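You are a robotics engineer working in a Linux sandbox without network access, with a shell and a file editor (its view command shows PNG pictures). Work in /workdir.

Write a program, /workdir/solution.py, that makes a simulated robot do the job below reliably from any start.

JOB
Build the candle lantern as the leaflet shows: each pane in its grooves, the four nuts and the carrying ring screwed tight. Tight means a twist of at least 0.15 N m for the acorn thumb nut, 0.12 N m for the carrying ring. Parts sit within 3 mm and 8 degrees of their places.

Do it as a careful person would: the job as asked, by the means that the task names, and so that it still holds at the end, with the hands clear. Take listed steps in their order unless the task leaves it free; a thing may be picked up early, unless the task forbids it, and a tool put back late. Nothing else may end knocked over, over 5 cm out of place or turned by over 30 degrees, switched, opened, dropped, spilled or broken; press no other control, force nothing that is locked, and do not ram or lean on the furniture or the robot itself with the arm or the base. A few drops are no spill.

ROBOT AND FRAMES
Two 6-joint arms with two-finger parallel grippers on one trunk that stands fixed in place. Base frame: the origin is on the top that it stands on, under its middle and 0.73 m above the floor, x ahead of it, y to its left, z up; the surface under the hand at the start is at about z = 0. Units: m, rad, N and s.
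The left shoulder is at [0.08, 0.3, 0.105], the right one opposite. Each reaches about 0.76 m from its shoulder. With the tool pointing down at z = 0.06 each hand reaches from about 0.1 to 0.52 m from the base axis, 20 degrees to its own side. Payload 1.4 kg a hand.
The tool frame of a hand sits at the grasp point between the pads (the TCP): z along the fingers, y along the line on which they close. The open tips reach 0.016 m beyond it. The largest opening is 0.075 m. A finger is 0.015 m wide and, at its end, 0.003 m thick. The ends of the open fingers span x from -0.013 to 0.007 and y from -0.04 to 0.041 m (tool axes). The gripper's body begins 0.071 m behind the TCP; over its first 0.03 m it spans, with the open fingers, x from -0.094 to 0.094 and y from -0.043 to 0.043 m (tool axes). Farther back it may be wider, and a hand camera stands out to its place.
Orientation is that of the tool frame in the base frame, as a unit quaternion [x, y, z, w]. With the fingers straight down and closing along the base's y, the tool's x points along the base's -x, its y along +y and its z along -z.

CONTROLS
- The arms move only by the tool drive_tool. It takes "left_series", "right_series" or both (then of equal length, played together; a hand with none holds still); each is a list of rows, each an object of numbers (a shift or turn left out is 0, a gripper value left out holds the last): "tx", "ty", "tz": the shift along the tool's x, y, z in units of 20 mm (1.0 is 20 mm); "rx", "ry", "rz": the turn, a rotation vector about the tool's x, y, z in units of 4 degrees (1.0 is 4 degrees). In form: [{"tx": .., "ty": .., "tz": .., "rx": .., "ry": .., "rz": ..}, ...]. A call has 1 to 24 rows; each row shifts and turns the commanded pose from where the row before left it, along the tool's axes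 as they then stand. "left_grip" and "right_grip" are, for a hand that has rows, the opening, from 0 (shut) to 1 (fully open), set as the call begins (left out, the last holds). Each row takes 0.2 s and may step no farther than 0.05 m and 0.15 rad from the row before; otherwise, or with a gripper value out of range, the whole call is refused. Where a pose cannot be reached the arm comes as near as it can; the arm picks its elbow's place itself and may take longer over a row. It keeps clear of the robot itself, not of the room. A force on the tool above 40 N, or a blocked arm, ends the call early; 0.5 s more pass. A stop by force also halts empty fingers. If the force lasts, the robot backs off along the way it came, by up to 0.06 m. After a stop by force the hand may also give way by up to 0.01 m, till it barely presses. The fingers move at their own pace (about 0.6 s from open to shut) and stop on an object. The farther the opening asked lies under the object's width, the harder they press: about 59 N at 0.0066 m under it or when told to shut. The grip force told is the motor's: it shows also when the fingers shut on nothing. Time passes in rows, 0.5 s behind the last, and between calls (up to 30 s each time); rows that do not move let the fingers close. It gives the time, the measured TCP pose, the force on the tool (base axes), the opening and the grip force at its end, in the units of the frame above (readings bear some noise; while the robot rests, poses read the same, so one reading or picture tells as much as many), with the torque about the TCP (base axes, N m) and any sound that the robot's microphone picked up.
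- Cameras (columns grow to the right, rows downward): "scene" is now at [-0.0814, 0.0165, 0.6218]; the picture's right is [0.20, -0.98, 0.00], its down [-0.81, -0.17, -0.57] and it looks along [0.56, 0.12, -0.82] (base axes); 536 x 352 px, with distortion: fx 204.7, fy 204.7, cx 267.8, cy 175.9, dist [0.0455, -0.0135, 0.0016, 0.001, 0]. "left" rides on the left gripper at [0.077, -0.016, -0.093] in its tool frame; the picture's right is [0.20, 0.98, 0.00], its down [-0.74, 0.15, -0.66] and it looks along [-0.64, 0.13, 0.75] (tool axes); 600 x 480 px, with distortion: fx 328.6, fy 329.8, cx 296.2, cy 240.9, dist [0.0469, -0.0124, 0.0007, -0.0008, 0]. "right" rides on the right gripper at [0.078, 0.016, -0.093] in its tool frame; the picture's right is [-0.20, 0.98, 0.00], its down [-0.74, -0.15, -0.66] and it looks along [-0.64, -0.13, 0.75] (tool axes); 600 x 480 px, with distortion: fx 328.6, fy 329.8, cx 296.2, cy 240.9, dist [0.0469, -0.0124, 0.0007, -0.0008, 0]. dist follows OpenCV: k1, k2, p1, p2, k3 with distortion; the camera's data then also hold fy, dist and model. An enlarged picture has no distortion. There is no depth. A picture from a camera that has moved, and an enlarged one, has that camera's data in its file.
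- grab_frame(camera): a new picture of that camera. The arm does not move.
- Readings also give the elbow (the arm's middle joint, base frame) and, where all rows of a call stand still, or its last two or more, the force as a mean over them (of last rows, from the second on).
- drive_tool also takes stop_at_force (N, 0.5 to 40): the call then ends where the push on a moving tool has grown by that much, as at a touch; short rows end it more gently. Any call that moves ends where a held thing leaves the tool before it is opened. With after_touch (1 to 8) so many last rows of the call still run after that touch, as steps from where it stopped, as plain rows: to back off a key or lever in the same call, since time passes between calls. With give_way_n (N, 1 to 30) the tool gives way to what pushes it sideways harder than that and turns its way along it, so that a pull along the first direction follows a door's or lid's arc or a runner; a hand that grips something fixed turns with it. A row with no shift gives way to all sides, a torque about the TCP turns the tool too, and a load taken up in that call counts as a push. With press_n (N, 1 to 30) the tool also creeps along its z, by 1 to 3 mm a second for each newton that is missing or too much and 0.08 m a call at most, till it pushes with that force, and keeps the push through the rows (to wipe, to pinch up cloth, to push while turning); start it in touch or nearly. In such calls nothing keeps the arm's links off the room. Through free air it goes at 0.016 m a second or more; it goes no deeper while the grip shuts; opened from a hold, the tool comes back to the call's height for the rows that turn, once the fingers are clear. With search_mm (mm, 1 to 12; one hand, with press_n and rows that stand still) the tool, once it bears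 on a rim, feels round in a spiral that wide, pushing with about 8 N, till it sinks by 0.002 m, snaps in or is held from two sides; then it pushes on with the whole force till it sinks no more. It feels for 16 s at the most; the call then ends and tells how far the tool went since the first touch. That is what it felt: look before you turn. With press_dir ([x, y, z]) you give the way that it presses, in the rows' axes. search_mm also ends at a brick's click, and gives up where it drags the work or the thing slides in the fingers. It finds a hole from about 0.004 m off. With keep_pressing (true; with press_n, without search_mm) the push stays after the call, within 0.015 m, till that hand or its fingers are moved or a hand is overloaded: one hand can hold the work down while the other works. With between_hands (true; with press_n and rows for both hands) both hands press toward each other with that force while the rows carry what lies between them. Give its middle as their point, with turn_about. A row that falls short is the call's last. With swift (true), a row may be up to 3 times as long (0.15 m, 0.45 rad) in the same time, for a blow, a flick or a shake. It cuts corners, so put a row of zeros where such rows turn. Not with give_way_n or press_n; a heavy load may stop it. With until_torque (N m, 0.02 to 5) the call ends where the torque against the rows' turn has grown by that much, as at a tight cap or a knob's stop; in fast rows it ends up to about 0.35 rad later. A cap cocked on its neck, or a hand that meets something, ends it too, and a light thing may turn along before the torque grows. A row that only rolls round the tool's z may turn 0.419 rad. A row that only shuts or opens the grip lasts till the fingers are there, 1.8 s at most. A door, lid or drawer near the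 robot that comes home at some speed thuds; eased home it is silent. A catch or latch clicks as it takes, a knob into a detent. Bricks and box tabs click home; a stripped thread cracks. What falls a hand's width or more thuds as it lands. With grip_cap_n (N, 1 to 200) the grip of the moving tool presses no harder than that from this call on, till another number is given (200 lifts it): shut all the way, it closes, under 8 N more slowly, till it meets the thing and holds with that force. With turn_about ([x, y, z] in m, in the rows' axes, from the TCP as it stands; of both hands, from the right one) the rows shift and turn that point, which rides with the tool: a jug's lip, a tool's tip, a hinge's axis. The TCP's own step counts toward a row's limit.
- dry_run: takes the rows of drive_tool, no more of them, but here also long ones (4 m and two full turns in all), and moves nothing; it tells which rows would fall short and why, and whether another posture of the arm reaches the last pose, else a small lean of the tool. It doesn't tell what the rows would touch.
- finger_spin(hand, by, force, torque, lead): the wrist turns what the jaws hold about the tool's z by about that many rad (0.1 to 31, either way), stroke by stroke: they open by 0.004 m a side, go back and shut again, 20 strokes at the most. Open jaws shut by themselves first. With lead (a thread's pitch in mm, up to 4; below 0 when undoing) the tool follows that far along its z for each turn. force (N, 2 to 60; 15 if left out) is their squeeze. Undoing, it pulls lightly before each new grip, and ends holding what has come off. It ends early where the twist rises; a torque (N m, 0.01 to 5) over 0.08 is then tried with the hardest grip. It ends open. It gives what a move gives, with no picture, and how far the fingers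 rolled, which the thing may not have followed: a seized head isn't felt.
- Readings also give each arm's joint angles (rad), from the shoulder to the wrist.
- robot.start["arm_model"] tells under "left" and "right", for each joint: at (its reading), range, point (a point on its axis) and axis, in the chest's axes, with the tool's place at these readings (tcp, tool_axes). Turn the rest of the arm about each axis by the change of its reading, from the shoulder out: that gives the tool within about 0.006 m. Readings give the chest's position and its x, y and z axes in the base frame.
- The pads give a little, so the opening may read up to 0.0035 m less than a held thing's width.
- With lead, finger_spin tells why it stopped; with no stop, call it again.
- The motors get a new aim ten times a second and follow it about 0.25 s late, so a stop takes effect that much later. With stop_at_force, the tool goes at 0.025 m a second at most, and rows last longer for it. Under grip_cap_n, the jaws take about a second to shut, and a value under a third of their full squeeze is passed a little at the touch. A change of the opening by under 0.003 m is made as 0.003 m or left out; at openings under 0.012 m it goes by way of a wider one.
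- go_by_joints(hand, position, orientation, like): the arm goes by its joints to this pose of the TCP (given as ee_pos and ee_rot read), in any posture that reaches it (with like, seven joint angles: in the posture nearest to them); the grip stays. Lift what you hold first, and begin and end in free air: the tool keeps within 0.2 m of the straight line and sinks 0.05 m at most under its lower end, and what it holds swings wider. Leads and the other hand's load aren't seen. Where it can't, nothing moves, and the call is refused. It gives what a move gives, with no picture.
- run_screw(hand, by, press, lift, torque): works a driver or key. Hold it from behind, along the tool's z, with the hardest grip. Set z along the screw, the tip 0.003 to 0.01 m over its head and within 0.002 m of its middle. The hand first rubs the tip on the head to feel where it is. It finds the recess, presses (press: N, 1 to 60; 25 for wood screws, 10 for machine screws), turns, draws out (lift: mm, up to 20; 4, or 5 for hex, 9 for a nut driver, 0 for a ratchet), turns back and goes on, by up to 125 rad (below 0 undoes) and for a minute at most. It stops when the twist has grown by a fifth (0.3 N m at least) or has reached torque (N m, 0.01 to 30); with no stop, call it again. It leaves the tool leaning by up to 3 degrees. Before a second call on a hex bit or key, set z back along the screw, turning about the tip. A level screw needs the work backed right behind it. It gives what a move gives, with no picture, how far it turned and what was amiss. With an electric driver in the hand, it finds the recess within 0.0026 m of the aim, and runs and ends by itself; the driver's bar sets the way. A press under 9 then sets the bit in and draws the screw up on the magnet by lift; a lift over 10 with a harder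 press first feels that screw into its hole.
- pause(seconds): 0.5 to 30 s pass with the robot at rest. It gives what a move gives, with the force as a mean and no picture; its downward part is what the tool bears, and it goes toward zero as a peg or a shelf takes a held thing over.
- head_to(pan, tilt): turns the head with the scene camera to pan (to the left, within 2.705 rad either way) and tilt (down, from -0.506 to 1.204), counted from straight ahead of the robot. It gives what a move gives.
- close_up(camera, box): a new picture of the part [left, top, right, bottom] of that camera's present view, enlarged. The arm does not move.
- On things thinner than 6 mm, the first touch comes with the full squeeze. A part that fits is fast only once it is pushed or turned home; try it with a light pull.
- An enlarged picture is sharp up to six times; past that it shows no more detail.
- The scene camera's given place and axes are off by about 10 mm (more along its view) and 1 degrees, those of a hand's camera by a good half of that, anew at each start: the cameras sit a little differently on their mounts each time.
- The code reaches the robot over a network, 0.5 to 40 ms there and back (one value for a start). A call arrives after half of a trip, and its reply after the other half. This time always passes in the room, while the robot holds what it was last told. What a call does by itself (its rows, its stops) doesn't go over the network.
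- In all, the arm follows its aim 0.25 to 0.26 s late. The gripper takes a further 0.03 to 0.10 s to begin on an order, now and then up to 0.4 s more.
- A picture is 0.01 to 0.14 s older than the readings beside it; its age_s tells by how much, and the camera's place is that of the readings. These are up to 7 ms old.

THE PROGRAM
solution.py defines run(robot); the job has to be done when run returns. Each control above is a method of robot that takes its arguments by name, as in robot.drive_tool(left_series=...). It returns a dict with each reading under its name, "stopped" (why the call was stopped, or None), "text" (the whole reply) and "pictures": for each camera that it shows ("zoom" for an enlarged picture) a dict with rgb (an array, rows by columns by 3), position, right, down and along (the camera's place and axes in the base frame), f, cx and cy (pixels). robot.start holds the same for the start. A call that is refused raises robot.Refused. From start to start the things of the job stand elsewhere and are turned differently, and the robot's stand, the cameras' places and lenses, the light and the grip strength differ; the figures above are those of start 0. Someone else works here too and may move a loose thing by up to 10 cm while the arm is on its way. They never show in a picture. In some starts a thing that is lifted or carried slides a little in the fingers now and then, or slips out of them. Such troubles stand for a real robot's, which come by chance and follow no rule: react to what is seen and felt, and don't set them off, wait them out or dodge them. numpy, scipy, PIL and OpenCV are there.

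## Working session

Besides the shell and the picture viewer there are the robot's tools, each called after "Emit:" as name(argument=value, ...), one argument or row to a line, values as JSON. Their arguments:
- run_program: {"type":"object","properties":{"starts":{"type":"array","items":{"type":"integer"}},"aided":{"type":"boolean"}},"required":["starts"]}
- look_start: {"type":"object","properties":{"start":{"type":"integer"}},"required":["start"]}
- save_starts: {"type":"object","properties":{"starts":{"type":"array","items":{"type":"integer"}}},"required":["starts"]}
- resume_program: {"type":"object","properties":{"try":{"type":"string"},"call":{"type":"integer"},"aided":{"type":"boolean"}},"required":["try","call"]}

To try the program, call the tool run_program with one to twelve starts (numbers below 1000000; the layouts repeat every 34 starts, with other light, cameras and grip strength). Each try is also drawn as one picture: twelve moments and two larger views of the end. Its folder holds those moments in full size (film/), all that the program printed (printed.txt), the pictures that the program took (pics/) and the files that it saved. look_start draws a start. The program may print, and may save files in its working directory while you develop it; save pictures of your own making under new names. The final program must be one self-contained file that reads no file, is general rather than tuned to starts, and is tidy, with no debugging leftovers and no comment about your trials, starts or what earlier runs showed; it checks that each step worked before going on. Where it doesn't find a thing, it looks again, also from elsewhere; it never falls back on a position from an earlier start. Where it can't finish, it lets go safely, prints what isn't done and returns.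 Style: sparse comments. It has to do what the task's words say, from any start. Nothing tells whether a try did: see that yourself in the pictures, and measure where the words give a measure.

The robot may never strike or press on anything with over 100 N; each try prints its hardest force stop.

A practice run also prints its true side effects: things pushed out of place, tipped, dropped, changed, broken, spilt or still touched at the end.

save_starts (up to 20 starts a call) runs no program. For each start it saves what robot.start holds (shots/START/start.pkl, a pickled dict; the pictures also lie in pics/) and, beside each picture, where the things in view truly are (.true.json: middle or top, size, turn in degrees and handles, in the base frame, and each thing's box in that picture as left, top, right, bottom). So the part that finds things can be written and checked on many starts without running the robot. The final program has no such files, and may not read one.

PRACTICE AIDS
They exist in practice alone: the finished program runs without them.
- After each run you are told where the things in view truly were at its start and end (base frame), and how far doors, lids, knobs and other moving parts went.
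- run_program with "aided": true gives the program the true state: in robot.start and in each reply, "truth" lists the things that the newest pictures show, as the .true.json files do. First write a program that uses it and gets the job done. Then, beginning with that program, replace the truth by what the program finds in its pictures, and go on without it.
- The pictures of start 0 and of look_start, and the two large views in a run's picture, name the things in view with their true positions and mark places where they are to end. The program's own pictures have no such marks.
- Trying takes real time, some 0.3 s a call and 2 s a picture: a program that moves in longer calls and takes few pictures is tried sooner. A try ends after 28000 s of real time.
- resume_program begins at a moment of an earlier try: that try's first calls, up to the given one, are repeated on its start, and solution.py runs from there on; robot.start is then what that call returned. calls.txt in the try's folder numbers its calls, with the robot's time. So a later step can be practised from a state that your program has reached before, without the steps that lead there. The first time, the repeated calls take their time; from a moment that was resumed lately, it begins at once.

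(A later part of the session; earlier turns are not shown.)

Emit:
run_program(
  starts=[0,2,3,4,5,7,9,10,13,16,18],
)

```text
start 0: the program ran to its end; ended at 2711 s after 1394 calls; force stops 0; side effects: none; picture: runs/040_start0/film.png
truly, at the start (base frame, m): lantern base middle [0.246, 0.109, 0.079], turned 95.0 degrees; candle socket middle [0.496, 0.198, 0.018], turned -89.0 degrees; wax candle middle [0.359, 0.291, 0.032], turned 129.0 degrees; grooved corner post middle [0.248, 0.288, 0.01], turned -66.0 degrees; amber pane middle [0.182, -0.125, 0.067], turned -104.0 degrees; grooved corner post middle [0.449, 0.373, 0.01], turned -59.0 degrees; amber pane middle [0.228, -0.137, 0.067], turned -104.0 degrees; grooved corner post middle [0.239, 0.398, 0.01], turned -110.0 degrees; amber pane middle [0.264, -0.145, 0.067], turned -104.0 degrees; grooved corner post middle [0.235, 0.554, 0.01], turned -99.0 degrees; amber pane middle [0.304, -0.156, 0.067], turned -104.0 degrees; lantern roof middle [0.513, 0.001, 0.037], turned 63.0 degrees; acorn thumb nut middle [0.091, 0.071, 0.015], turned 15.0 degrees; acorn thumb nut middle [0.25, -0.008, 0.015], turned -25.0 degrees; acorn thumb nut middle [0.384, 0.226, 0.015], turned -138.0 degrees; acorn thumb nut middle [0.363, 0.055, 0.015], turned -9.0 degrees
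truly, at the end (base frame, m): lantern base middle [0.268, 0.085, 0.079], turned 65.0 degrees; amber pane middle [0.246, 0.038, 0.08], turned -24.0 degrees; grooved corner post middle [0.243, 0.155, 0.081], turned -25.0 degrees; grooved corner post middle [0.198, 0.06, 0.081], turned -24.0 degrees; grooved corner post middle [0.294, 0.016, 0.081], turned 64.0 degrees; amber pane middle [0.222, 0.108, 0.08], turned -115.0 degrees; lantern roof middle [0.268, 0.084, 0.179], turned 65.0 degrees; acorn thumb nut middle [0.293, 0.016, 0.16], turned -37.0 degrees; acorn thumb nut middle [0.337, 0.111, 0.16], turned -3.0 degrees; acorn thumb nut middle [0.199, 0.06, 0.16], turned -116.0 degrees; acorn thumb nut middle [0.243, 0.154, 0.16], turned 25.0 degrees; carrying ring middle [0.268, 0.084, 0.234], turned -10.0 degrees
FINISHED 1394

start 2: the program ran to its end; ended at 1015 s after 734 calls; force stops 0; side effects: none; picture: runs/040_start2/film.png
truly, at the start (base frame, m): lantern base middle [0.304, 0.036, 0.079], turned -83.0 degrees; candle socket middle [0.467, 0.204, 0.018], turned -10.0 degrees; wax candle middle [0.269, -0.094, 0.032], turned -137.0 degrees; grooved corner post middle [0.307, 0.221, 0.01], turned -122.0 degrees; amber pane middle [0.258, -0.304, 0.067], turned -93.0 degrees; grooved corner post middle [0.444, 0.286, 0.01], turned -67.0 degrees; amber pane middle [0.309, -0.309, 0.067], turned -93.0 degrees; grooved corner post middle [0.252, 0.299, 0.01], turned -93.0 degrees; amber pane middle [0.342, -0.308, 0.067], turned -93.0 degrees; amber pane middle [0.384, -0.311, 0.067], turned -93.0 degrees; lantern roof middle [0.465, 0.05, 0.037], turned -90.0 degrees; acorn thumb nut middle [0.127, 0.054, 0.015], turned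 -122.0 degrees; acorn thumb nut middle [0.193, 0.065, 0.015], turned 106.0 degrees; acorn thumb nut middle [0.382, -0.168, 0.015], turned -32.0 degrees; acorn thumb nut middle [0.099, -0.144, 0.015], turned 85.0 degrees; carrying ring middle [0.439, -0.051, 0.029], turned 7.0 degrees
truly, at the end (base frame, m): lantern base middle [0.304, 0.036, 0.079], turned -83.0 degrees; grooved corner post middle [0.35, 0.094, 0.081], turned -173.0 degrees; amber pane middle [0.299, 0.089, 0.08], turned -173.0 degrees; grooved corner post middle [0.246, 0.082, 0.081], turned -83.0 degrees; grooved corner post middle [0.259, -0.022, 0.081], turned 8.0 degrees; amber pane middle [0.253, 0.031, 0.08], turned 97.0 degrees; lantern roof middle [0.304, 0.035, 0.18], turned -83.0 degrees; acorn thumb nut middle [0.127, 0.054, 0.015], turned -122.0 degrees; acorn thumb nut middle [0.193, 0.065, 0.015], turned 106.0 degrees; acorn thumb nut middle [0.248, 0.077, 0.167], turned -72.0 degrees; acorn thumb nut middle [0.099, -0.144, 0.015], turned 85.0 degrees; carrying ring middle [0.439, -0.051, 0.029], turned 7.0 degrees; pane rack middle [0.325, -0.308, 0.015], turned -93.0 degrees
TROUBLE the nut is not where it was 686
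TROUBLE the nut is not where it was 698
TROUBLE the nut is not where it was 710
TROUBLE the nut is not where it was 722
TROUBLE the nut is not where it was 734
n
    try: f(Spy(robot))
  File "solution.py", line 2440, in run
    b.build()
  File "solution.py", line 2354, in build
    self.persist(self.advance, name)
  File "solution.py", line 2330, in persist
    log("TROUBLE", trouble)
  File "solution.py", line 2376, in log
    if BAD[0] < 0: say(*a); raise SystemError('too many')
SystemError: too many

start 3: the program ran to its end; ended at 2561 s after 1309 calls; force stops 0; side effects: none; picture: runs/040_start3/film.png
truly, at the start (base frame, m): lantern base middle [0.268, -0.115, 0.079], turned 101.0 degrees; candle socket middle [0.211, 0.083, 0.018], turned -75.0 degrees; wax candle middle [0.526, 0.093, 0.032], turned -158.0 degrees; grooved corner post middle [0.427, 0.089, 0.01], turned -114.0 degrees; amber pane middle [0.361, -0.38, 0.067], turned -89.0 degrees; grooved corner post middle [0.273, 0.212, 0.01], turned -100.0 degrees; amber pane middle [0.408, -0.379, 0.067], turned -89.0 degrees; grooved corner post middle [0.42, 0.209, 0.01], turned -111.0 degrees; amber pane middle [0.445, -0.378, 0.067], turned -89.0 degrees; grooved corner post middle [0.464, 0.27, 0.01], turned -94.0 degrees; amber pane middle [0.487, -0.377, 0.067], turned -89.0 degrees; lantern roof middle [0.477, -0.042, 0.037], turned 177.0 degrees; acorn thumb nut middle [0.491, -0.205, 0.015], turned -61.0 degrees; acorn thumb nut middle [0.322, -0.486, 0.015], turned -166.0 degrees; acorn thumb nut middle [0.274, -0.255, 0.015], turned -172.0 degrees; acorn thumb nut middle [0.135, -0.159, 0.015], turned -147.0 degrees
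truly, at the end (base frame, m): lantern base middle [0.271, -0.096, 0.079], turned 97.0 degrees; grooved corner post middle [0.317, -0.038, 0.081], turned -82.0 degrees; amber pane middle [0.218, -0.102, 0.08], turned -83.0 degrees; grooved corner post middle [0.225, -0.154, 0.081], turned 99.0 degrees; amber pane middle [0.265, -0.044, 0.08], turned 6.0 degrees; grooved corner post middle [0.212, -0.05, 0.081], turned -83.0 degrees; lantern roof middle [0.271, -0.096, 0.179], turned -173.0 degrees; acorn thumb nut middle [0.316, -0.038, 0.16], turned -12.0 degrees; acorn thumb nut middle [0.225, -0.154, 0.16], turned -163.0 degrees; acorn thumb nut middle [0.213, -0.05, 0.16], turned 140.0 degrees; acorn thumb nut middle [0.329, -0.141, 0.16], turned -121.0 degrees; carrying ring middle [0.271, -0.096, 0.234], turned -113.0 degrees
TROUBLE the ring does not go tight 1279
TROUBLE the lantern is nowhere to be seen 1288
TROUBLE the lantern is nowhere to be seen 1295
TROUBLE the lantern is nowhere to be seen 1302
TROUBLE the lantern is nowhere to be seen 1309
n
    try: f(Spy(robot))
  File "solution.py", line 2440, in run
    b.build()
  File "solution.py", line 2354, in build
    self.persist(self.advance, name)
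  File "solution.py", line 2330, in persist
    log("TROUBLE", trouble)
  File "solution.py", line 2376, in log
    if BAD[0] < 0: say(*a); raise SystemError('too many')
SystemError: too many

start 4: the program ran to its end; ended at 1954 s after 1045 calls; force stops 0; side effects: none; picture: runs/040_start4/film.png
truly, at the start (base frame, m): lantern base middle [0.301, -0.118, 0.079], turned -101.0 degrees; candle socket middle [0.202, 0.016, 0.018], turned 165.0 degrees; wax candle middle [0.423, 0.088, 0.032], turned -55.0 degrees; grooved corner post middle [0.294, 0.138, 0.01], turned -125.0 degrees; amber pane middle [0.154, -0.39, 0.067], turned -111.0 degrees; grooved corner post middle [0.459, 0.192, 0.01], turned -64.0 degrees; amber pane middle [0.198, -0.408, 0.067], turned -111.0 degrees; grooved corner post middle [0.276, 0.231, 0.01], turned -75.0 degrees; amber pane middle [0.232, -0.421, 0.067], turned -111.0 degrees; grooved corner post middle [0.287, 0.344, 0.01], turned -75.0 degrees; amber pane middle [0.271, -0.436, 0.067], turned -111.0 degrees; lantern roof middle [0.465, -0.05, 0.037], turned -90.0 degrees; acorn thumb nut middle [0.38, -0.301, 0.015], turned 100.0 degrees; acorn thumb nut middle [0.319, -0.247, 0.015], turned -62.0 degrees; acorn thumb nut middle [0.174, -0.069, 0.015], turned 48.0 degrees; acorn thumb nut middle [0.159, -0.174, 0.015], turned -7.0 degrees
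truly, at the end (base frame, m): lantern base middle [0.309, -0.101, 0.079], turned -88.0 degrees; grooved corner post middle [0.259, -0.155, 0.081], turned 93.0 degrees; amber pane middle [0.257, -0.103, 0.08], turned 92.0 degrees; grooved corner post middle [0.36, -0.047, 0.081], turned -178.0 degrees; amber pane middle [0.308, -0.049, 0.08], turned 2.0 degrees; grooved corner post middle [0.255, -0.051, 0.081], turned -87.0 degrees; lantern roof middle [0.31, -0.101, 0.18], turned -88.0 degrees; acorn thumb nut middle [0.402, -0.292, 0.011], turned 113.0 degrees; acorn thumb nut middle [0.26, -0.155, 0.16], turned -43.0 degrees; acorn thumb nut middle [0.255, -0.052, 0.16], turned -20.0 degrees; acorn thumb nut middle [0.359, -0.047, 0.16], turned 52.0 degrees; carrying ring middle [0.497, -0.177, 0.029], turned -171.0 degrees
truly, parts that move: brown mailer right inner wall turns from 90 (shut) to 0 (open) degrees: 0 at the start, 0 to 0 on the way, 0 at the end
TROUBLE the socket slipped out of the fingers 94
TROUBLE the nut slipped out of the fingers 648
TROUBLE no nut is to be seen 1029
TROUBLE no nut is to be seen 1038
TROUBLE no nut is to be seen 1045
n
    try: f(Spy(robot))
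  File "solution.py", line 2440, in run
    b.build()
  File "solution.py", line 2354, in build
    self.persist(self.advance, name)
  File "solution.py", line 2330, in persist
    log("TROUBLE", trouble)
  File "solution.py", line 2376, in log
    if BAD[0] < 0: say(*a); raise SystemError('too many')
SystemError: too many

start 5: the program ran to its end; ended at 2369 s after 1211 calls; force stops 0; side effects: none; picture: runs/040_start5/film.png
truly, at the start (base frame, m): lantern base middle [0.274, -0.102, 0.079], turned 18.0 degrees; candle socket middle [0.293, 0.079, 0.018], turned -14.0 degrees; wax candle middle [0.147, -0.021, 0.032], turned 78.0 degrees; grooved corner post middle [0.458, 0.148, 0.01], turned -102.0 degrees; amber pane middle [0.314, -0.369, 0.067], turned -76.0 degrees; grooved corner post middle [0.461, 0.208, 0.01], turned -98.0 degrees; amber pane middle [0.36, -0.358, 0.067], turned -76.0 degrees; grooved corner post middle [0.226, 0.239, 0.01], turned -70.0 degrees; amber pane middle [0.396, -0.349, 0.067], turned -76.0 degrees; grooved corner post middle [0.429, 0.314, 0.01], turned -95.0 degrees; amber pane middle [0.437, -0.339, 0.067], turned -76.0 degrees; lantern roof middle [0.45, -0.026, 0.037], turned -81.0 degrees; acorn thumb nut middle [0.173, 0.07, 0.015], turned 104.0 degrees; acorn thumb nut middle [0.49, -0.136, 0.015], turned 176.0 degrees; acorn thumb nut middle [0.195, -0.431, 0.015], turned 34.0 degrees; acorn thumb nut middle [0.231, -0.296, 0.015], turned 164.0 degrees
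truly, at the end (base frame, m): lantern base middle [0.274, -0.101, 0.079], turned 18.0 degrees; grooved corner post middle [0.241, -0.167, 0.081], turned 108.0 degrees; amber pane middle [0.259, -0.052, 0.08], turned 18.0 degrees; grooved corner post middle [0.208, -0.068, 0.081], turned -70.0 degrees; grooved corner post middle [0.308, -0.035, 0.081], turned -72.0 degrees; amber pane middle [0.224, -0.118, 0.08], turned -72.0 degrees; lantern roof middle [0.274, -0.101, 0.179], turned -73.0 degrees; acorn thumb nut middle [0.308, -0.036, 0.16], turned 60.0 degrees; acorn thumb nut middle [0.241, -0.167, 0.16], turned -117.0 degrees; acorn thumb nut middle [0.209, -0.068, 0.16], turned 61.0 degrees; acorn thumb nut middle [0.34, -0.135, 0.16], turned 134.0 degrees; carrying ring middle [0.274, -0.101, 0.234], turned -27.0 degrees
FINISHED 1211

start 7: the program ran to its end; ended at 2203 s after 1207 calls; force stops 0; side effects: none; picture: runs/040_start7/film.png
truly, at the start (base frame, m): lantern base middle [0.234, -0.159, 0.079], turned 168.0 degrees; candle socket middle [0.062, -0.139, 0.018], turned -51.0 degrees; wax candle middle [0.35, 0.239, 0.032], turned -173.0 degrees; grooved corner post middle [0.388, 0.009, 0.01], turned -124.0 degrees; amber pane middle [0.275, -0.514, 0.067], turned -89.0 degrees; grooved corner post middle [0.182, 0.032, 0.01], turned -73.0 degrees; amber pane middle [0.323, -0.512, 0.067], turned -89.0 degrees; grooved corner post middle [0.294, 0.165, 0.01], turned -100.0 degrees; amber pane middle [0.359, -0.512, 0.067], turned -89.0 degrees; grooved corner post middle [0.25, 0.246, 0.01], turned -124.0 degrees; amber pane middle [0.401, -0.511, 0.067], turned -89.0 degrees; lantern roof middle [0.415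, -0.141, 0.037], turned -78.0 degrees; acorn thumb nut middle [0.14, -0.049, 0.015], turned -1.0 degrees; acorn thumb nut middle [0.251, -0.316, 0.015], turned -162.0 degrees; acorn thumb nut middle [0.359, -0.336, 0.015], turned 133.0 degrees; carrying ring middle [0.408, -0.273, 0.029], turned 32.0 degrees
truly, at the end (base frame, m): lantern base middle [0.263, -0.113, 0.079], turned 144.0 degrees; grooved corner post middle [0.274, -0.187, 0.081], turned 144.0 degrees; grooved corner post middle [0.251, -0.04, 0.081], turned -128.0 degrees; amber pane middle [0.232, -0.156, 0.08], turned -36.0 degrees; grooved corner post middle [0.189, -0.125, 0.081], turned 54.0 degrees; amber pane middle [0.22, -0.082, 0.08], turned 54.0 degrees; lantern roof middle [0.263, -0.114, 0.179], turned -126.0 degrees; acorn thumb nut middle [0.19, -0.125, 0.16], turned 37.0 degrees; acorn thumb nut middle [0.251, -0.041, 0.16], turned -156.0 degrees; acorn thumb nut middle [0.274, -0.186, 0.16], turned -134.0 degrees; acorn thumb nut middle [0.335, -0.102, 0.16], turned -108.0 degrees; carrying ring middle [0.408, -0.273, 0.029], turned 32.0 degrees
TROUBLE the post slipped out of the fingers 173
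TROUBLE the nut does not go tight 1039
TROUBLE the nut does not go tight 1060
TROUBLE no ring is to be seen 1198
TROUBLE no ring is to be seen 1207
n
    try: f(Spy(robot))
  File "solution.py", line 2440, in run
    b.build()
  File "solution.py", line 2354, in build
    self.persist(self.advance, name)
  File "solution.py", line 2330, in persist
    log("TROUBLE", trouble)
  File "solution.py", line 2376, in log
    if BAD[0] < 0: say(*a); raise SystemError('too many')
SystemError: too many

start 9: the program ran to its end; ended at 2593 s after 1352 calls; force stops 0; side effects: none; picture: runs/040_start9/film.png
truly, at the start (base frame, m): lantern base middle [0.301, -0.086, 0.079], turned -101.0 degrees; candle socket middle [0.135, 0.183, 0.018], turned 169.0 degrees; wax candle middle [0.433, -0.277, 0.032], turned -37.0 degrees; grooved corner post middle [0.264, 0.046, 0.01], turned -110.0 degrees; amber pane middle [0.263, -0.411, 0.067], turned -83.0 degrees; grooved corner post middle [0.424, 0.172, 0.01], turned -90.0 degrees; amber pane middle [0.31, -0.405, 0.067], turned -83.0 degrees; grooved corner post middle [0.394, 0.247, 0.01], turned -76.0 degrees; amber pane middle [0.346, -0.4, 0.067], turned -83.0 degrees; grooved corner post middle [0.29, 0.352, 0.01], turned -84.0 degrees; amber pane middle [0.388, -0.395, 0.067], turned -83.0 degrees; lantern roof middle [0.469, -0.074, 0.037], turned -95.0 degrees; acorn thumb nut middle [0.478, -0.338, 0.015], turned 136.0 degrees; acorn thumb nut middle [0.191, -0.016, 0.015], turned -70.0 degrees; acorn thumb nut middle [0.283, -0.21, 0.015], turned 22.0 degrees; acorn thumb nut middle [0.439, -0.219, 0.015], turned 24.0 degrees
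truly, at the end (base frame, m): lantern base middle [0.309, -0.081, 0.079], turned -95.0 degrees; amber pane middle [0.257, -0.076, 0.08], turned 84.0 degrees; grooved corner post middle [0.262, -0.025, 0.081], turned -4.0 degrees; grooved corner post middle [0.252, -0.128, 0.081], turned 86.0 degrees; lantern roof middle [0.308, -0.082, 0.179], turned -95.0 degrees; acorn thumb nut middle [0.356, -0.138, 0.16], turned -152.0 degrees; acorn thumb nut middle [0.262, -0.025, 0.16], turned -84.0 degrees; acorn thumb nut middle [0.365, -0.034, 0.16], turned 72.0 degrees; acorn thumb nut middle [0.253, -0.129, 0.16], turned 69.0 degrees; carrying ring middle [0.308, -0.082, 0.234], turned -17.0 degrees; pane rack middle [0.328, -0.403, 0.015], turned -83.0 degrees; lantern leaflet middle [0.662, 0.094, 0.133], turned -88.0 degrees
TROUBLE the nut does not go tight 1105
TROUBLE the nut does not go tight 1137
TROUBLE the nut does not go tight 1169
TROUBLE the ring does not go tight 1320
TROUBLE the ring does not go tight 1352
n
    try: f(Spy(robot))
  File "solution.py", line 2440, in run
    b.build()
  File "solution.py", line 2354, in build
    self.persist(self.advance, name)
  File "solution.py", line 2330, in persist
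    log("TROUBLE", trouble)
  File "solution.py", line 2376, in log
    if BAD[0] < 0: say(*a); raise SystemError('too many')
SystemError: too many

start 10: the program ran to its end; ended at 2535 s after 1311 calls; force stops 0; side effects: none; picture: runs/040_start10/film.png
truly, at the start (base frame, m): lantern base middle [0.268, -0.002, 0.079], turned -8.0 degrees; candle socket middle [0.192, 0.197, 0.018], turned -44.0 degrees; wax candle middle [0.294, -0.186, 0.032], turned -51.0 degrees; grooved corner post middle [0.424, 0.173, 0.01], turned -105.0 degrees; amber pane middle [0.39, -0.264, 0.067], turned -129.0 degrees; grooved corner post middle [0.338, 0.228, 0.01], turned -93.0 degrees; amber pane middle [0.427, -0.294, 0.067], turned -129.0 degrees; grooved corner post middle [0.277, 0.311, 0.01], turned -91.0 degrees; amber pane middle [0.455, -0.317, 0.067], turned -129.0 degrees; grooved corner post middle [0.231, 0.391, 0.01], turned -121.0 degrees; amber pane middle [0.488, -0.343, 0.067], turned -129.0 degrees; lantern roof middle [0.442, 0.009, 0.037], turned -169.0 degrees; acorn thumb nut middle [0.501, -0.128, 0.015], turned -146.0 degrees; acorn thumb nut middle [0.23, -0.118, 0.015], turned -79.0 degrees; acorn thumb nut middle [0.555, -0.136, 0.015], turned 123.0 degrees; acorn thumb nut middle [0.351, -0.111, 0.015], turned 69.0 degrees
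truly, at the end (base frame, m): lantern base middle [0.267, -0.002, 0.079], turned -8.0 degrees; grooved corner post middle [0.224, 0.057, 0.081], turned -9.0 degrees; grooved corner post middle [0.208, -0.047, 0.081], turned -8.0 degrees; amber pane middle [0.217, 0.005, 0.08], turned -99.0 degrees; lantern roof middle [0.267, -0.003, 0.179], turned 172.0 degrees; acorn thumb nut middle [0.311, -0.061, 0.16], turned -59.0 degrees; acorn thumb nut middle [0.208, -0.046, 0.16], turned -113.0 degrees; acorn thumb nut middle [0.224, 0.057, 0.16], turned 153.0 degrees; acorn thumb nut middle [0.326, 0.042, 0.16], turned 18.0 degrees; carrying ring middle [0.267, -0.003, 0.234], turned 172.0 degrees
FINISHED 1311

start 13: the program ran to its end; ended at 1806 s after 1016 calls; force stops 1, the hardest at 44 N; side effects: ln roof is still touched; picture: runs/040_start13/film.png
truly, at the start (base frame, m): lantern base middle [0.303, -0.124, 0.079], turned 179.0 degrees; candle socket middle [0.116, -0.159, 0.018], turned 62.0 degrees; wax candle middle [0.288, 0.133, 0.032], turned -57.0 degrees; grooved corner post middle [0.227, -0.012, 0.01], turned -91.0 degrees; amber pane middle [0.307, -0.433, 0.067], turned -98.0 degrees; grooved corner post middle [0.27, 0.059, 0.01], turned -105.0 degrees; amber pane middle [0.354, -0.439, 0.067], turned -98.0 degrees; grooved corner post middle [0.447, 0.15, 0.01], turned -107.0 degrees; amber pane middle [0.39, -0.444, 0.067], turned -98.0 degrees; grooved corner post middle [0.24, 0.248, 0.01], turned -122.0 degrees; amber pane middle [0.432, -0.45, 0.067], turned -98.0 degrees; lantern roof middle [0.47, -0.195, 0.037], turned -88.0 degrees; acorn thumb nut middle [0.315, -0.557, 0.015], turned 145.0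 degrees; acorn thumb nut middle [0.595, -0.37, 0.015], turned -43.0 degrees; acorn thumb nut middle [0.194, -0.106, 0.015], turned 21.0 degrees; acorn thumb nut middle [0.333, -0.291, 0.015], turned 175.0 degrees
truly, at the end (base frame, m): lantern base middle [0.309, -0.112, 0.079], turned -169.0 degrees; grooved corner post middle [0.248, -0.071, 0.081], turned 12.0 degrees; amber pane middle [0.319, -0.163, 0.08], turned 12.0 degrees; grooved corner post middle [0.37, -0.153, 0.081], turned 101.0 degrees; amber pane middle [0.361, -0.103, 0.08], turned -79.0 degrees; grooved corner post middle [0.267, -0.174, 0.081], turned 101.0 degrees; amber pane middle [0.258, -0.123, 0.08], turned -79.0 degrees; grooved corner post middle [0.35, -0.051, 0.081], turned -168.0 degrees; amber pane middle [0.299, -0.06, 0.08], turned 11.0 degrees; lantern roof middle [0.308, -0.112, 0.18], turned -79.0 degrees; acorn thumb nut middle [0.35, -0.052, 0.16], turned -179.0 degrees; acorn thumb nut middle [0.248, -0.071, 0.16], turned 32.0 degrees; acorn thumb nut middle [0.194, -0.106, 0.015], turned 21.0 degrees; acorn thumb nut middle [0.268, -0.173, 0.16], turned 150.0 degrees; pane rack middle [0.372, -0.442, 0.015], turned -98.0 degrees
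lf.robot.drive_tool(**options)
  File "solution.py", line 2389, in call
    r = getattr(s.r, k)(**kw); s.n += 1; s.last = r
    return self._answer()
Refused: row 1 steps farther than a row can; nothing moved

start 16: the program ran to its end; ended at 1122 s after 929 calls; force stops 0; side effects: ln post3 is still touched; picture: runs/040_start16/film.png
truly, at the start (base frame, m): lantern base middle [0.173, -0.044, 0.079], turned 14.0 degrees; candle socket middle [-0.002, 0.136, 0.018], turned -110.0 degrees; wax candle middle [0.424, 0.226, 0.032], turned -146.0 degrees; grooved corner post middle [0.178, 0.19, 0.01], turned -65.0 degrees; amber pane middle [0.312, -0.159, 0.067], turned -76.0 degrees; grooved corner post middle [0.186, 0.312, 0.01], turned -81.0 degrees; amber pane middle [0.358, -0.147, 0.067], turned -76.0 degrees; grooved corner post middle [0.247, 0.359, 0.01], turned -90.0 degrees; amber pane middle [0.394, -0.139, 0.067], turned -76.0 degrees; grooved corner post middle [0.312, 0.411, 0.01], turned -83.0 degrees; amber pane middle [0.435, -0.129, 0.067], turned -76.0 degrees; lantern roof middle [0.373, 0.092, 0.037], turned 79.0 degrees; acorn thumb nut middle [0.037, -0.112, 0.015], turned 71.0 degrees; acorn thumb nut middle [0.063, -0.056, 0.015], turned -85.0 degrees; acorn thumb nut middle [-0.035, -0.17, 0.015], turned 107.0 degrees; acorn thumb nut middle [0.087, 0.073, 0.015], turned -120.0 degrees
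truly, at the end (base frame, m): lantern base middle [0.192, -0.038, 0.079], turned 22.0 degrees; candle socket middle [0.193, -0.038, 0.036], turned -133.0 degrees; wax candle middle [0.193, -0.038, 0.07], turned -178.0 degrees; grooved corner post middle [0.26, -0.067, 0.081], turned -157.0 degrees; amber pane middle [0.312, -0.159, 0.067], turned -76.0 degrees; grooved corner post middle [0.124, -0.008, 0.081], turned -67.0 degrees; amber pane middle [0.358, -0.147, 0.067], turned -76.0 degrees; grooved corner post middle [0.222, 0.03, 0.081], turned -158.0 degrees; amber pane middle [0.394, -0.139, 0.067], turned -76.0 degrees; grooved corner post middle [0.159, -0.105, 0.236], turned 21.0 degrees; amber pane middle [0.435, -0.129, 0.067], turned -76.0 degrees; lantern roof middle [0.373, 0.092, 0.037], turned 79.0 degrees; acorn thumb nut middle [0.037, -0.112, 0.015], turned 71.0 degrees; acorn thumb nut middle [0.063, -0.056, 0.015], turned -85.0 degrees; acorn thumb nut middle [-0.035, -0.17, 0.015], turned 107.0 degrees; acorn thumb nut middle [0.087, 0.073, 0.015], turned -120.0 degrees
TROUBLE the post does not go in 459
TROUBLE the post does not go in 565
TROUBLE the post does not go in 699
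TROUBLE the post does not go in 807
TROUBLE the post does not go in 929
n
    try: f(Spy(robot))
  File "solution.py", line 2440, in run
    b.build()
  File "solution.py", line 2354, in build
    self.persist(self.advance, name)
  File "solution.py", line 2330, in persist
    log("TROUBLE", trouble)
  File "solution.py", line 2376, in log
    if BAD[0] < 0: say(*a); raise SystemError('too many')
SystemError: too many

start 18: the program ran to its end; ended at 2641 s after 1364 calls; force stops 0; side effects: none; picture: runs/040_start18/film.png
truly, at the start (base frame, m): lantern base middle [0.286, 0.096, 0.079], turned 151.0 degrees; candle socket middle [0.127, 0.105, 0.018], turned -180.0 degrees; wax candle middle [0.434, 0.428, 0.032], turned 37.0 degrees; grooved corner post middle [0.463, 0.245, 0.01], turned -93.0 degrees; amber pane middle [0.331, -0.262, 0.067], turned -96.0 degrees; grooved corner post middle [0.276, 0.255, 0.01], turned -76.0 degrees; amber pane middle [0.378, -0.266, 0.067], turned -96.0 degrees; grooved corner post middle [0.474, 0.309, 0.01], turned -113.0 degrees; amber pane middle [0.414, -0.27, 0.067], turned -96.0 degrees; grooved corner post middle [0.286, 0.396, 0.01], turned -108.0 degrees; amber pane middle [0.456, -0.274, 0.067], turned -96.0 degrees; lantern roof middle [0.474, 0.126, 0.037], turned 81.0 degrees; acorn thumb nut middle [0.198, -0.055, 0.015], turned 76.0 degrees; acorn thumb nut middle [0.475, -0.069, 0.015], turned -117.0 degrees; acorn thumb nut middle [0.352, -0.051, 0.015], turned 109.0 degrees; acorn thumb nut middle [0.252, -0.13, 0.015], turned -101.0 degrees
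truly, at the end (base frame, m): lantern base middle [0.286, 0.096, 0.079], turned 151.0 degrees; grooved corner post middle [0.215, 0.076, 0.081], turned -28.0 degrees; grooved corner post middle [0.267, 0.167, 0.081], turned -29.0 degrees; amber pane middle [0.262, 0.05, 0.08], turned 150.0 degrees; grooved corner post middle [0.307, 0.024, 0.081], turned 151.0 degrees; amber pane middle [0.242, 0.122, 0.08], turned -120.0 degrees; lantern roof middle [0.287, 0.096, 0.179], turned 151.0 degrees; acorn thumb nut middle [0.216, 0.076, 0.16], turned 2.0 degrees; acorn thumb nut middle [0.357, 0.116, 0.16], turned -103.0 degrees; acorn thumb nut middle [0.266, 0.167, 0.16], turned 61.0 degrees; acorn thumb nut middle [0.306, 0.025, 0.16], turned -6.0 degrees; carrying ring middle [0.287, 0.096, 0.234], turned -89.0 degrees
FINISHED 1364
```

```bash
cd /workdir; cp solution.py /workdir/dev/keep_040.py; mkdir -p bak/040 && cp src/*.py bak/040/; for s in 0 5 10 18 3 9; do echo "== $s $(tail -1 runs/040_start$s/log.txt | cut -c1-30)"; grep -c peck runs/040_start$s/log.txt; done; grep -n "strokes\|sits nut\|sits ring\|start_thread\|TROUBLE\|stroke .*True" runs/040_start9/log.txt | cut -d']' -f2- | cut -c1-130
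```

```text
== 0 [909 c1394 5119s cpu117] done 
12
== 5 [812 c1211 4659s cpu101] done 
12
== 10 [859 c1311 4720s cpu114] done 
13
== 18 [871 c1364 5121s cpu103] done 
15
== 3 TROUBLE the lantern is nowhere
17
== 9 TROUBLE the ring does not go t
17
 sits nut 0.859 [ 0.22  0.04  1.14 -0.15  0.37  0.04]
 strokes right 25.0 140.0 70.0 0.007
 stroke 15 21.3 40 5.93 True 0.0 -0.04 [-2.8 -0.4  0.7]
 stroke 59 21.1 15 5.97 True -0.03 -0.11 [-2.5 -0.3  0. ]
 stroke 15 21.3 10 6.0 True 0.04 -0.02 [-1.7 -0.3  1.2]
 sits nut 0.896 [ 1.19 -0.48 -0.01  0.06  0.07  0.25]
 sits nut 0.875 [ 1.14  0.65  0.76 -0.19 -0.04  0.04]
 strokes right 30.0 130.0 50.0 0.007
 stroke 15 21.6 34 5.87 True 0.0 -0.08 [-2.1 -1.5 -0.8]
 stroke 59 20.8 22 5.93 True -0.01 -0.11 [-3.7 -1.3  0. ]
 stroke 15 21.3 69 6.13 True -0.01 -0.05 [1.9 3.  1.8]
 stroke 15 21.3 1 6.13 True 0.04 -0.06 [-5.8 -3.5 -0.1]
 stroke 59 20.8 2 6.13 True -0.05 -0.08 [-3.9 -0.7 -0.2]
 stroke 15 21.3 0 6.13 True 0.0 -0.09 [-6.2 -2.9  0.3]
 sits nut 0.894 [ 0.19  0.53  0.91  0.03 -0.05  0.07]
 sits nut 0.844 [-0.42  0.05  0.33  0.12 -0.01 -0.01]
 strokes right 25.0 135.0 65.0 0.006
 stroke 15 21.3 88 5.87 True -0.02 -0.04 [1.6 2.1 2.2]
 stroke 59 20.8 16 5.92 True 0.0 0.1 [ 0.6 -1.1  0. ]
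 stroke 15 21.6 15 5.96 True 0.01 -0.1 [-4.3 -2.5 -0.5]
 sits nut 0.885 [-0.02  0.77  0.49  0.07 -0.38 -0.1 ]
 sits nut 0.899 [ 0.12 -0.45  2.13  0.11  0.54  0.03]
 strokes right 25.0 135.0 70.0 0.008
 stroke 15 21.3 87 5.85 True 0.04 -0.08 [2.  1.4 2.9]
 stroke 59 20.8 13 5.88 True -0.04 -0.05 [-1.2 -0.1  0.4]
 stroke 15 21.6 103 6.17 True -0.01 -0.07 [3.1 1.5 4.2]
 stroke 15 21.6 10 6.2 True 0.03 -0.04 [-2.9 -0.7 -0.2]
 stroke 59 21.1 1 6.2 True 0.0 -0.1 [-5.2 -2.   0.7]
 stroke 15 21.6 11 6.23 True 0.0 -0.07 [-1.1  0.2  0.3]
 sits nut 0.854 [-0.47  0.61  1.79  0.02  0.1   0.15]
 TROUBLE the nut does not go tight
 strokes right 25.0 140.0 75.0 0.002
 stroke 15 21.6 11 0.03 True 0.04 -0.04 [-3.6 -0.3 -0.5]
 stroke 59 21.1 1 0.03 True 0.0 -0.09 [-3.8 -1.   0.6]
 stroke 15 21.6 12 0.07 True 0.02 -0.14 [-3.2  0.7 -0.2]
 sits nut 0.877 [-0.38  0.61  1.38 -0.1   0.09  0.05]
 TROUBLE the nut does not go tight
 strokes right 20.0 140.0 70.0 0.001
 stroke 15 21.6 14 0.04 True 0.01 0.06 [-6.4 -1.8 -0.8]
 stroke 59 21.1 1 0.04 True -0.02 -0.14 [-4.4 -1.6 -0.4]
 stroke 15 21.6 15 0.08 True -0.03 -0.07 [-3.1 -0.3  0. ]
 sits nut 0.9 [-0.37 -0.03  1.39 -0.3   0.2  -0.18]
 TROUBLE the nut does not go tight
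 strokes right 25.0 140.0 75.0 0.001
 stroke 15 21.6 15 0.04 True -0.01 -0.08 [-2.2 -1.4  0.1]
 stroke 59 21.1 1 0.04 True 0.02 -0.27 [-8.3 -1.2  0.1]
 stroke 15 21.6 1 0.05 True 0.0 -0.12 [-4.8 -1.1 -0.7]
 sits nut 0.857 [-0.03  0.17  1.22 -0.33  0.12 -0.04]
 sits ring 0.91 [ 0.04 -0.72 -0.09 -0.06 -0.28  1.09]
 strokes right 45.0 115.0 50.0 0.006
 stroke 15 8.4 81 3.81 True -0.01 -0.13 [0.6 3.4 3.9]
 stroke 59 41.3 10 3.83 True -0.14 -0.19 [-1.7 -0.6  0.1]
 stroke 15 41.6 1 3.84 True -0.01 -0.24 [-3.1 -0.3  0. ]
 sits ring 0.944 [ 0.92  0.07  1.55 -0.33 -0.06  2.71]
 TROUBLE the ring does not go tight
 strokes right 45.0 115.0 45.0 0.002
 stroke 15 41.8 1 0.0 True -0.02 -0.12 [-3.6 -0.9 -0.1]
 stroke 59 41.6 0 0.0 True -0.09 -0.24 [-4.7 -0.8 -0.2]
 stroke 15 41.8 2 0.01 True 0.07 -0.05 [-2.  -0.7  0. ]
 sits ring 0.926 [ 0.02  0.08  1.55 -0.19 -0.15  2.71]
627:TROUBLE the ring does not go tight
```

```bash
cd /workdir && for s in 0 3 5 10 18; do echo "== $s"; awk '/plan ring/{p=1} p' runs/040_start$s/log.txt | grep -v "locate\|inspect\|at grip\|stroke .*False" | cut -d']' -f2- | cut -c1-110 | tail -n +2 | grep -v "^ miss" ; awk '/plan ring/{p=1} p' runs/040_start$s/log.txt | grep "miss" | tail -4 | cut -d']' -f2- | cut -c1-90; done
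```

```text
== 0
 gripped ring 7.9 44.2
 peck -0.8 0.0
 sits ring 0.963 [ 0.87 -0.2  -1.82  0.29 -0.07 -0.4 ]
 done advance so1 ca1 po4 pa4 ro1 nu4 ri1
 strokes left 45.0 110.0 55.0 0.004

 stroke 15 41.8 74 3.79 True -0.04 -0.09 [ 2.9 -0.9  1.6]

 stroke 59 8.1 18 3.84 True 0.03 -0.12 [-0.9  2.8  0.5]

 stroke 15 8.7 1 3.84 True 0.02 0.04 [ 0.9 -2.6  3.7]
 sits ring 0.958 [ 0.02  0.18  0.38  0.02 -0.05  2.6 ]
 done advance so1 ca1 po4 pa4 ro1 nu4 ri1
 done park so1 ca1 po4 pa4 ro1 nu4 ri1
 done park so1 ca1 po4 pa4 ro1 nu4 ri1
 miss [-1.38 -0.42 -0.41  0.27  0.28  0.11] [-0.9  1.1 -3.4]
 miss [-0.16  0.32 -0.52  0.36 -0.19 -0.08] [ 0.5 -1.9  1.9]
 miss [ 1.2  -0.58  0.57  0.29 -0.46 -0.38] [ 0.7 -1.9 -0.4]
 miss [  1.42   0.11  -1.69   0.4   -0.66 -60.48] [-3.2 -2.7 -4.6]
== 3
 gripped ring 8.3 41.1
 peck -0.8 0.0
 sits ring 0.915 [-0.54 -0.94 -1.38  0.15 -0.05  1.1 ]
 done advance so1 ca1 po4 pa4 ro1 nu4 ri1
 strokes left 55.0 115.0 45.0 0.005

 stroke 15 8.3 71 3.81 True 0.0 -0.11 [ 4.5 -3.9  3.6]

 stroke 15 40.3 40 4.04 True 0.01 -0.17 [ 3.9 -3.1  3.5]

 stroke 15 8.3 16 4.08 True 0.06 -0.14 [ 4.7 -3.8  3. ]

 stroke 59 41.3 41 4.2 True -0.25 -0.02 [-0.3 -0.5  0.5]

 stroke 15 8.6 57 4.35 True 0.11 0.19 [ 2.8 -4.1  4.7]

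 stroke 15 41.6 1 4.36 True 0.0 -0.15 [0.1 6.2 0.2]

 stroke 59 41.3 33 4.45 True -0.19 0.04 [-0.9 -0.1  0.4]

 stroke 15 8.9 46 4.58 True 0.02 -0.09 [ 2.8 -1.6  2.3]

 stroke 15 41.3 0 4.58 True -0.11 -0.25 [ 1.9  7.4 -0.7]

 stroke 59 40.9 43 4.7 True -0.22 0.04 [ 0.8 -2.1  0.4]

 stroke 15 8.9 49 4.83 True 0.08 -0.1 [ 4.2 -3.7  3.4]

 stroke 15 40.9 -1 4.83 True -0.06 -0.2 [ 0.7  5.1 -0.4]

 stroke 59 40.6 7 4.85 True -0.12 -0.15 [-0.4  4.4  0.5]

 stroke 15 41.3 -1 4.85 True -0.07 -0.22 [0.7 5.2 0.4]
 sits ring 0.642 [6.86 0.86 5.74 0.1  0.45 0.37]
 TROUBLE the ring does not go tight
 TROUBLE the lantern is nowhere to be seen
 TROUBLE the lantern is nowhere to be seen
 TROUBLE the lantern is nowhere to be seen
TROUBLE the lantern is nowhere to be seen
 miss [-2.1  -2.62 -0.95  0.87  0.5  -0.34] [ 4.2 -0.3  2.7]
 miss [ 0.17  0.64  0.24 -0.35 -0.17  0.12] [-1.4  0.3 -2.8]
 miss [ 0.49 -0.62  1.68 -0.17 -0.41  0.03] [-0.2  0.2  2.1]
 miss [ -1.08  -1.56  -1.66  -0.06  -0.4  -60.32] [ 0.5 -4.6 -5.9]
== 5
 gripped ring 41.6 32.7
 plan ring 1.076 left [1.52, 0.93, 1.52, 1.34]
 gripped ring 8.1 40.2
 peck -0.8 0.0
 sits ring 0.967 [ 0.47 -0.16 -2.09  0.26 -0.11  0.47]
 done advance so1 ca1 po4 pa4 ro1 nu4 ri1
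 strokes left 50.0 110.0 40.0 0.004

 stroke 15 41.9 77 3.8 True -0.03 -0.09 [ 2.4 -2.8  3.5]

 stroke 59 8.3 15 3.84 True -0.02 -0.12 [-0.1  4.5  0. ]

 stroke 15 8.3 0 3.84 True 0.0 -0.03 [-1.   4.8  0.9]
 sits ring 0.925 [-0.66  0.18  0.51  0.16 -0.07  1.09]
 done advance so1 ca1 po4 pa4 ro1 nu4 ri1
 done park so1 ca1 po4 pa4 ro1 nu4 ri1
 done park so1 ca1 po4 pa4 ro1 nu4 ri1
 miss [ 2.46  4.32  2.25 -0.08  1.5  -0.34] [-2.7  7.7 -8.1]
 miss [-0.08  0.85 -0.13  0.2   0.07  0.1 ] [-0.2  3.5 -3.2]
 miss [ 0.54  0.66  0.7  -0.   -0.24 -0.15] [ 1.9 -5.5  3.1]
 miss [  0.34   0.32  -2.02   0.28   0.04 -59.63] [-2.7  2.4 -4.6]
== 10
 gripped ring 41.6 36.3
 peck -0.8 0.0
 peck -1.0 0.0
 sits ring 0.917 [-0.2  -1.53 -1.21  0.06 -0.17 -0.43]
 done advance so1 ca1 po4 pa4 ro1 nu4 ri1
 strokes right 40.0 110.0 55.0 0.005

 stroke 15 8.0 88 3.8 True 0.01 -0.03 [0.5 3.  3.3]

 stroke 59 40.9 15 3.84 True 0.07 -0.16 [-2.  -2.1 -4.9]

 stroke 15 41.6 0 3.84 True -0.13 -0.08 [-1.9 -1.4  1.2]
 sits ring 0.94 [ 0.88  0.33  0.43 -0.23 -0.21  3.41]
 done advance so1 ca1 po4 pa4 ro1 nu4 ri1
 done park so1 ca1 po4 pa4 ro1 nu4 ri1
 done park so1 ca1 po4 pa4 ro1 nu4 ri1
 miss [-1.59  0.27 -0.74 -0.65 -0.13  0.09] [-3.2 -1.  -5.6]
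 miss [ 0.28  0.51  0.77 -0.47 -0.16 -0.02] [-1.1 -1.  -0.8]
 miss [-0.47  0.22  1.29  0.18  0.07  0.22] [2.3 1.6 5.5]
 miss [ -1.57   0.25  -0.73   0.56   0.58 -59.67] [ 0.2 -6.6 -4.5]
== 18
 gripped ring 8.3 37.7
 peck -0.8 0.0
 sits ring 0.959 [ 0.62 -0.47 -1.44 -0.05 -0.21  0.33]
 done advance so1 ca1 po4 pa4 ro1 nu4 ri1
 strokes left 45.0 115.0 55.0 0.005

 stroke 15 8.3 74 3.82 True 0.03 -0.13 [ 3.5 -0.4  1.9]

 stroke 59 41.2 9 3.84 True -0.02 -0.16 [-0.2  2.7 -4. ]

 stroke 15 41.6 1 3.84 True -0.04 -0.12 [-0.5  3.4 -0.1]
 sits ring 0.942 [ 0.29 -0.3   0.46  0.31 -0.07  2.66]
 done advance so1 ca1 po4 pa4 ro1 nu4 ri1
 done park so1 ca1 po4 pa4 ro1 nu4 ri1
 done park so1 ca1 po4 pa4 ro1 nu4 ri1
 miss [ 0.59  4.15  6.57  0.56 -0.26  0.54] [1.5 2.8 2. ]
 miss [ 0.12 -0.36  2.77 -0.11 -0.18  0.08] [-5.7 -6.1 -7.7]
 miss [ 1.13 -1.29  1.49 -0.22 -0.36 -0.06] [ 1.4  4.1 -0.2]
 miss [  0.77  -0.25  -0.99   0.05   0.12 -59.91] [ -1.2  -8.3 -11.2]
```

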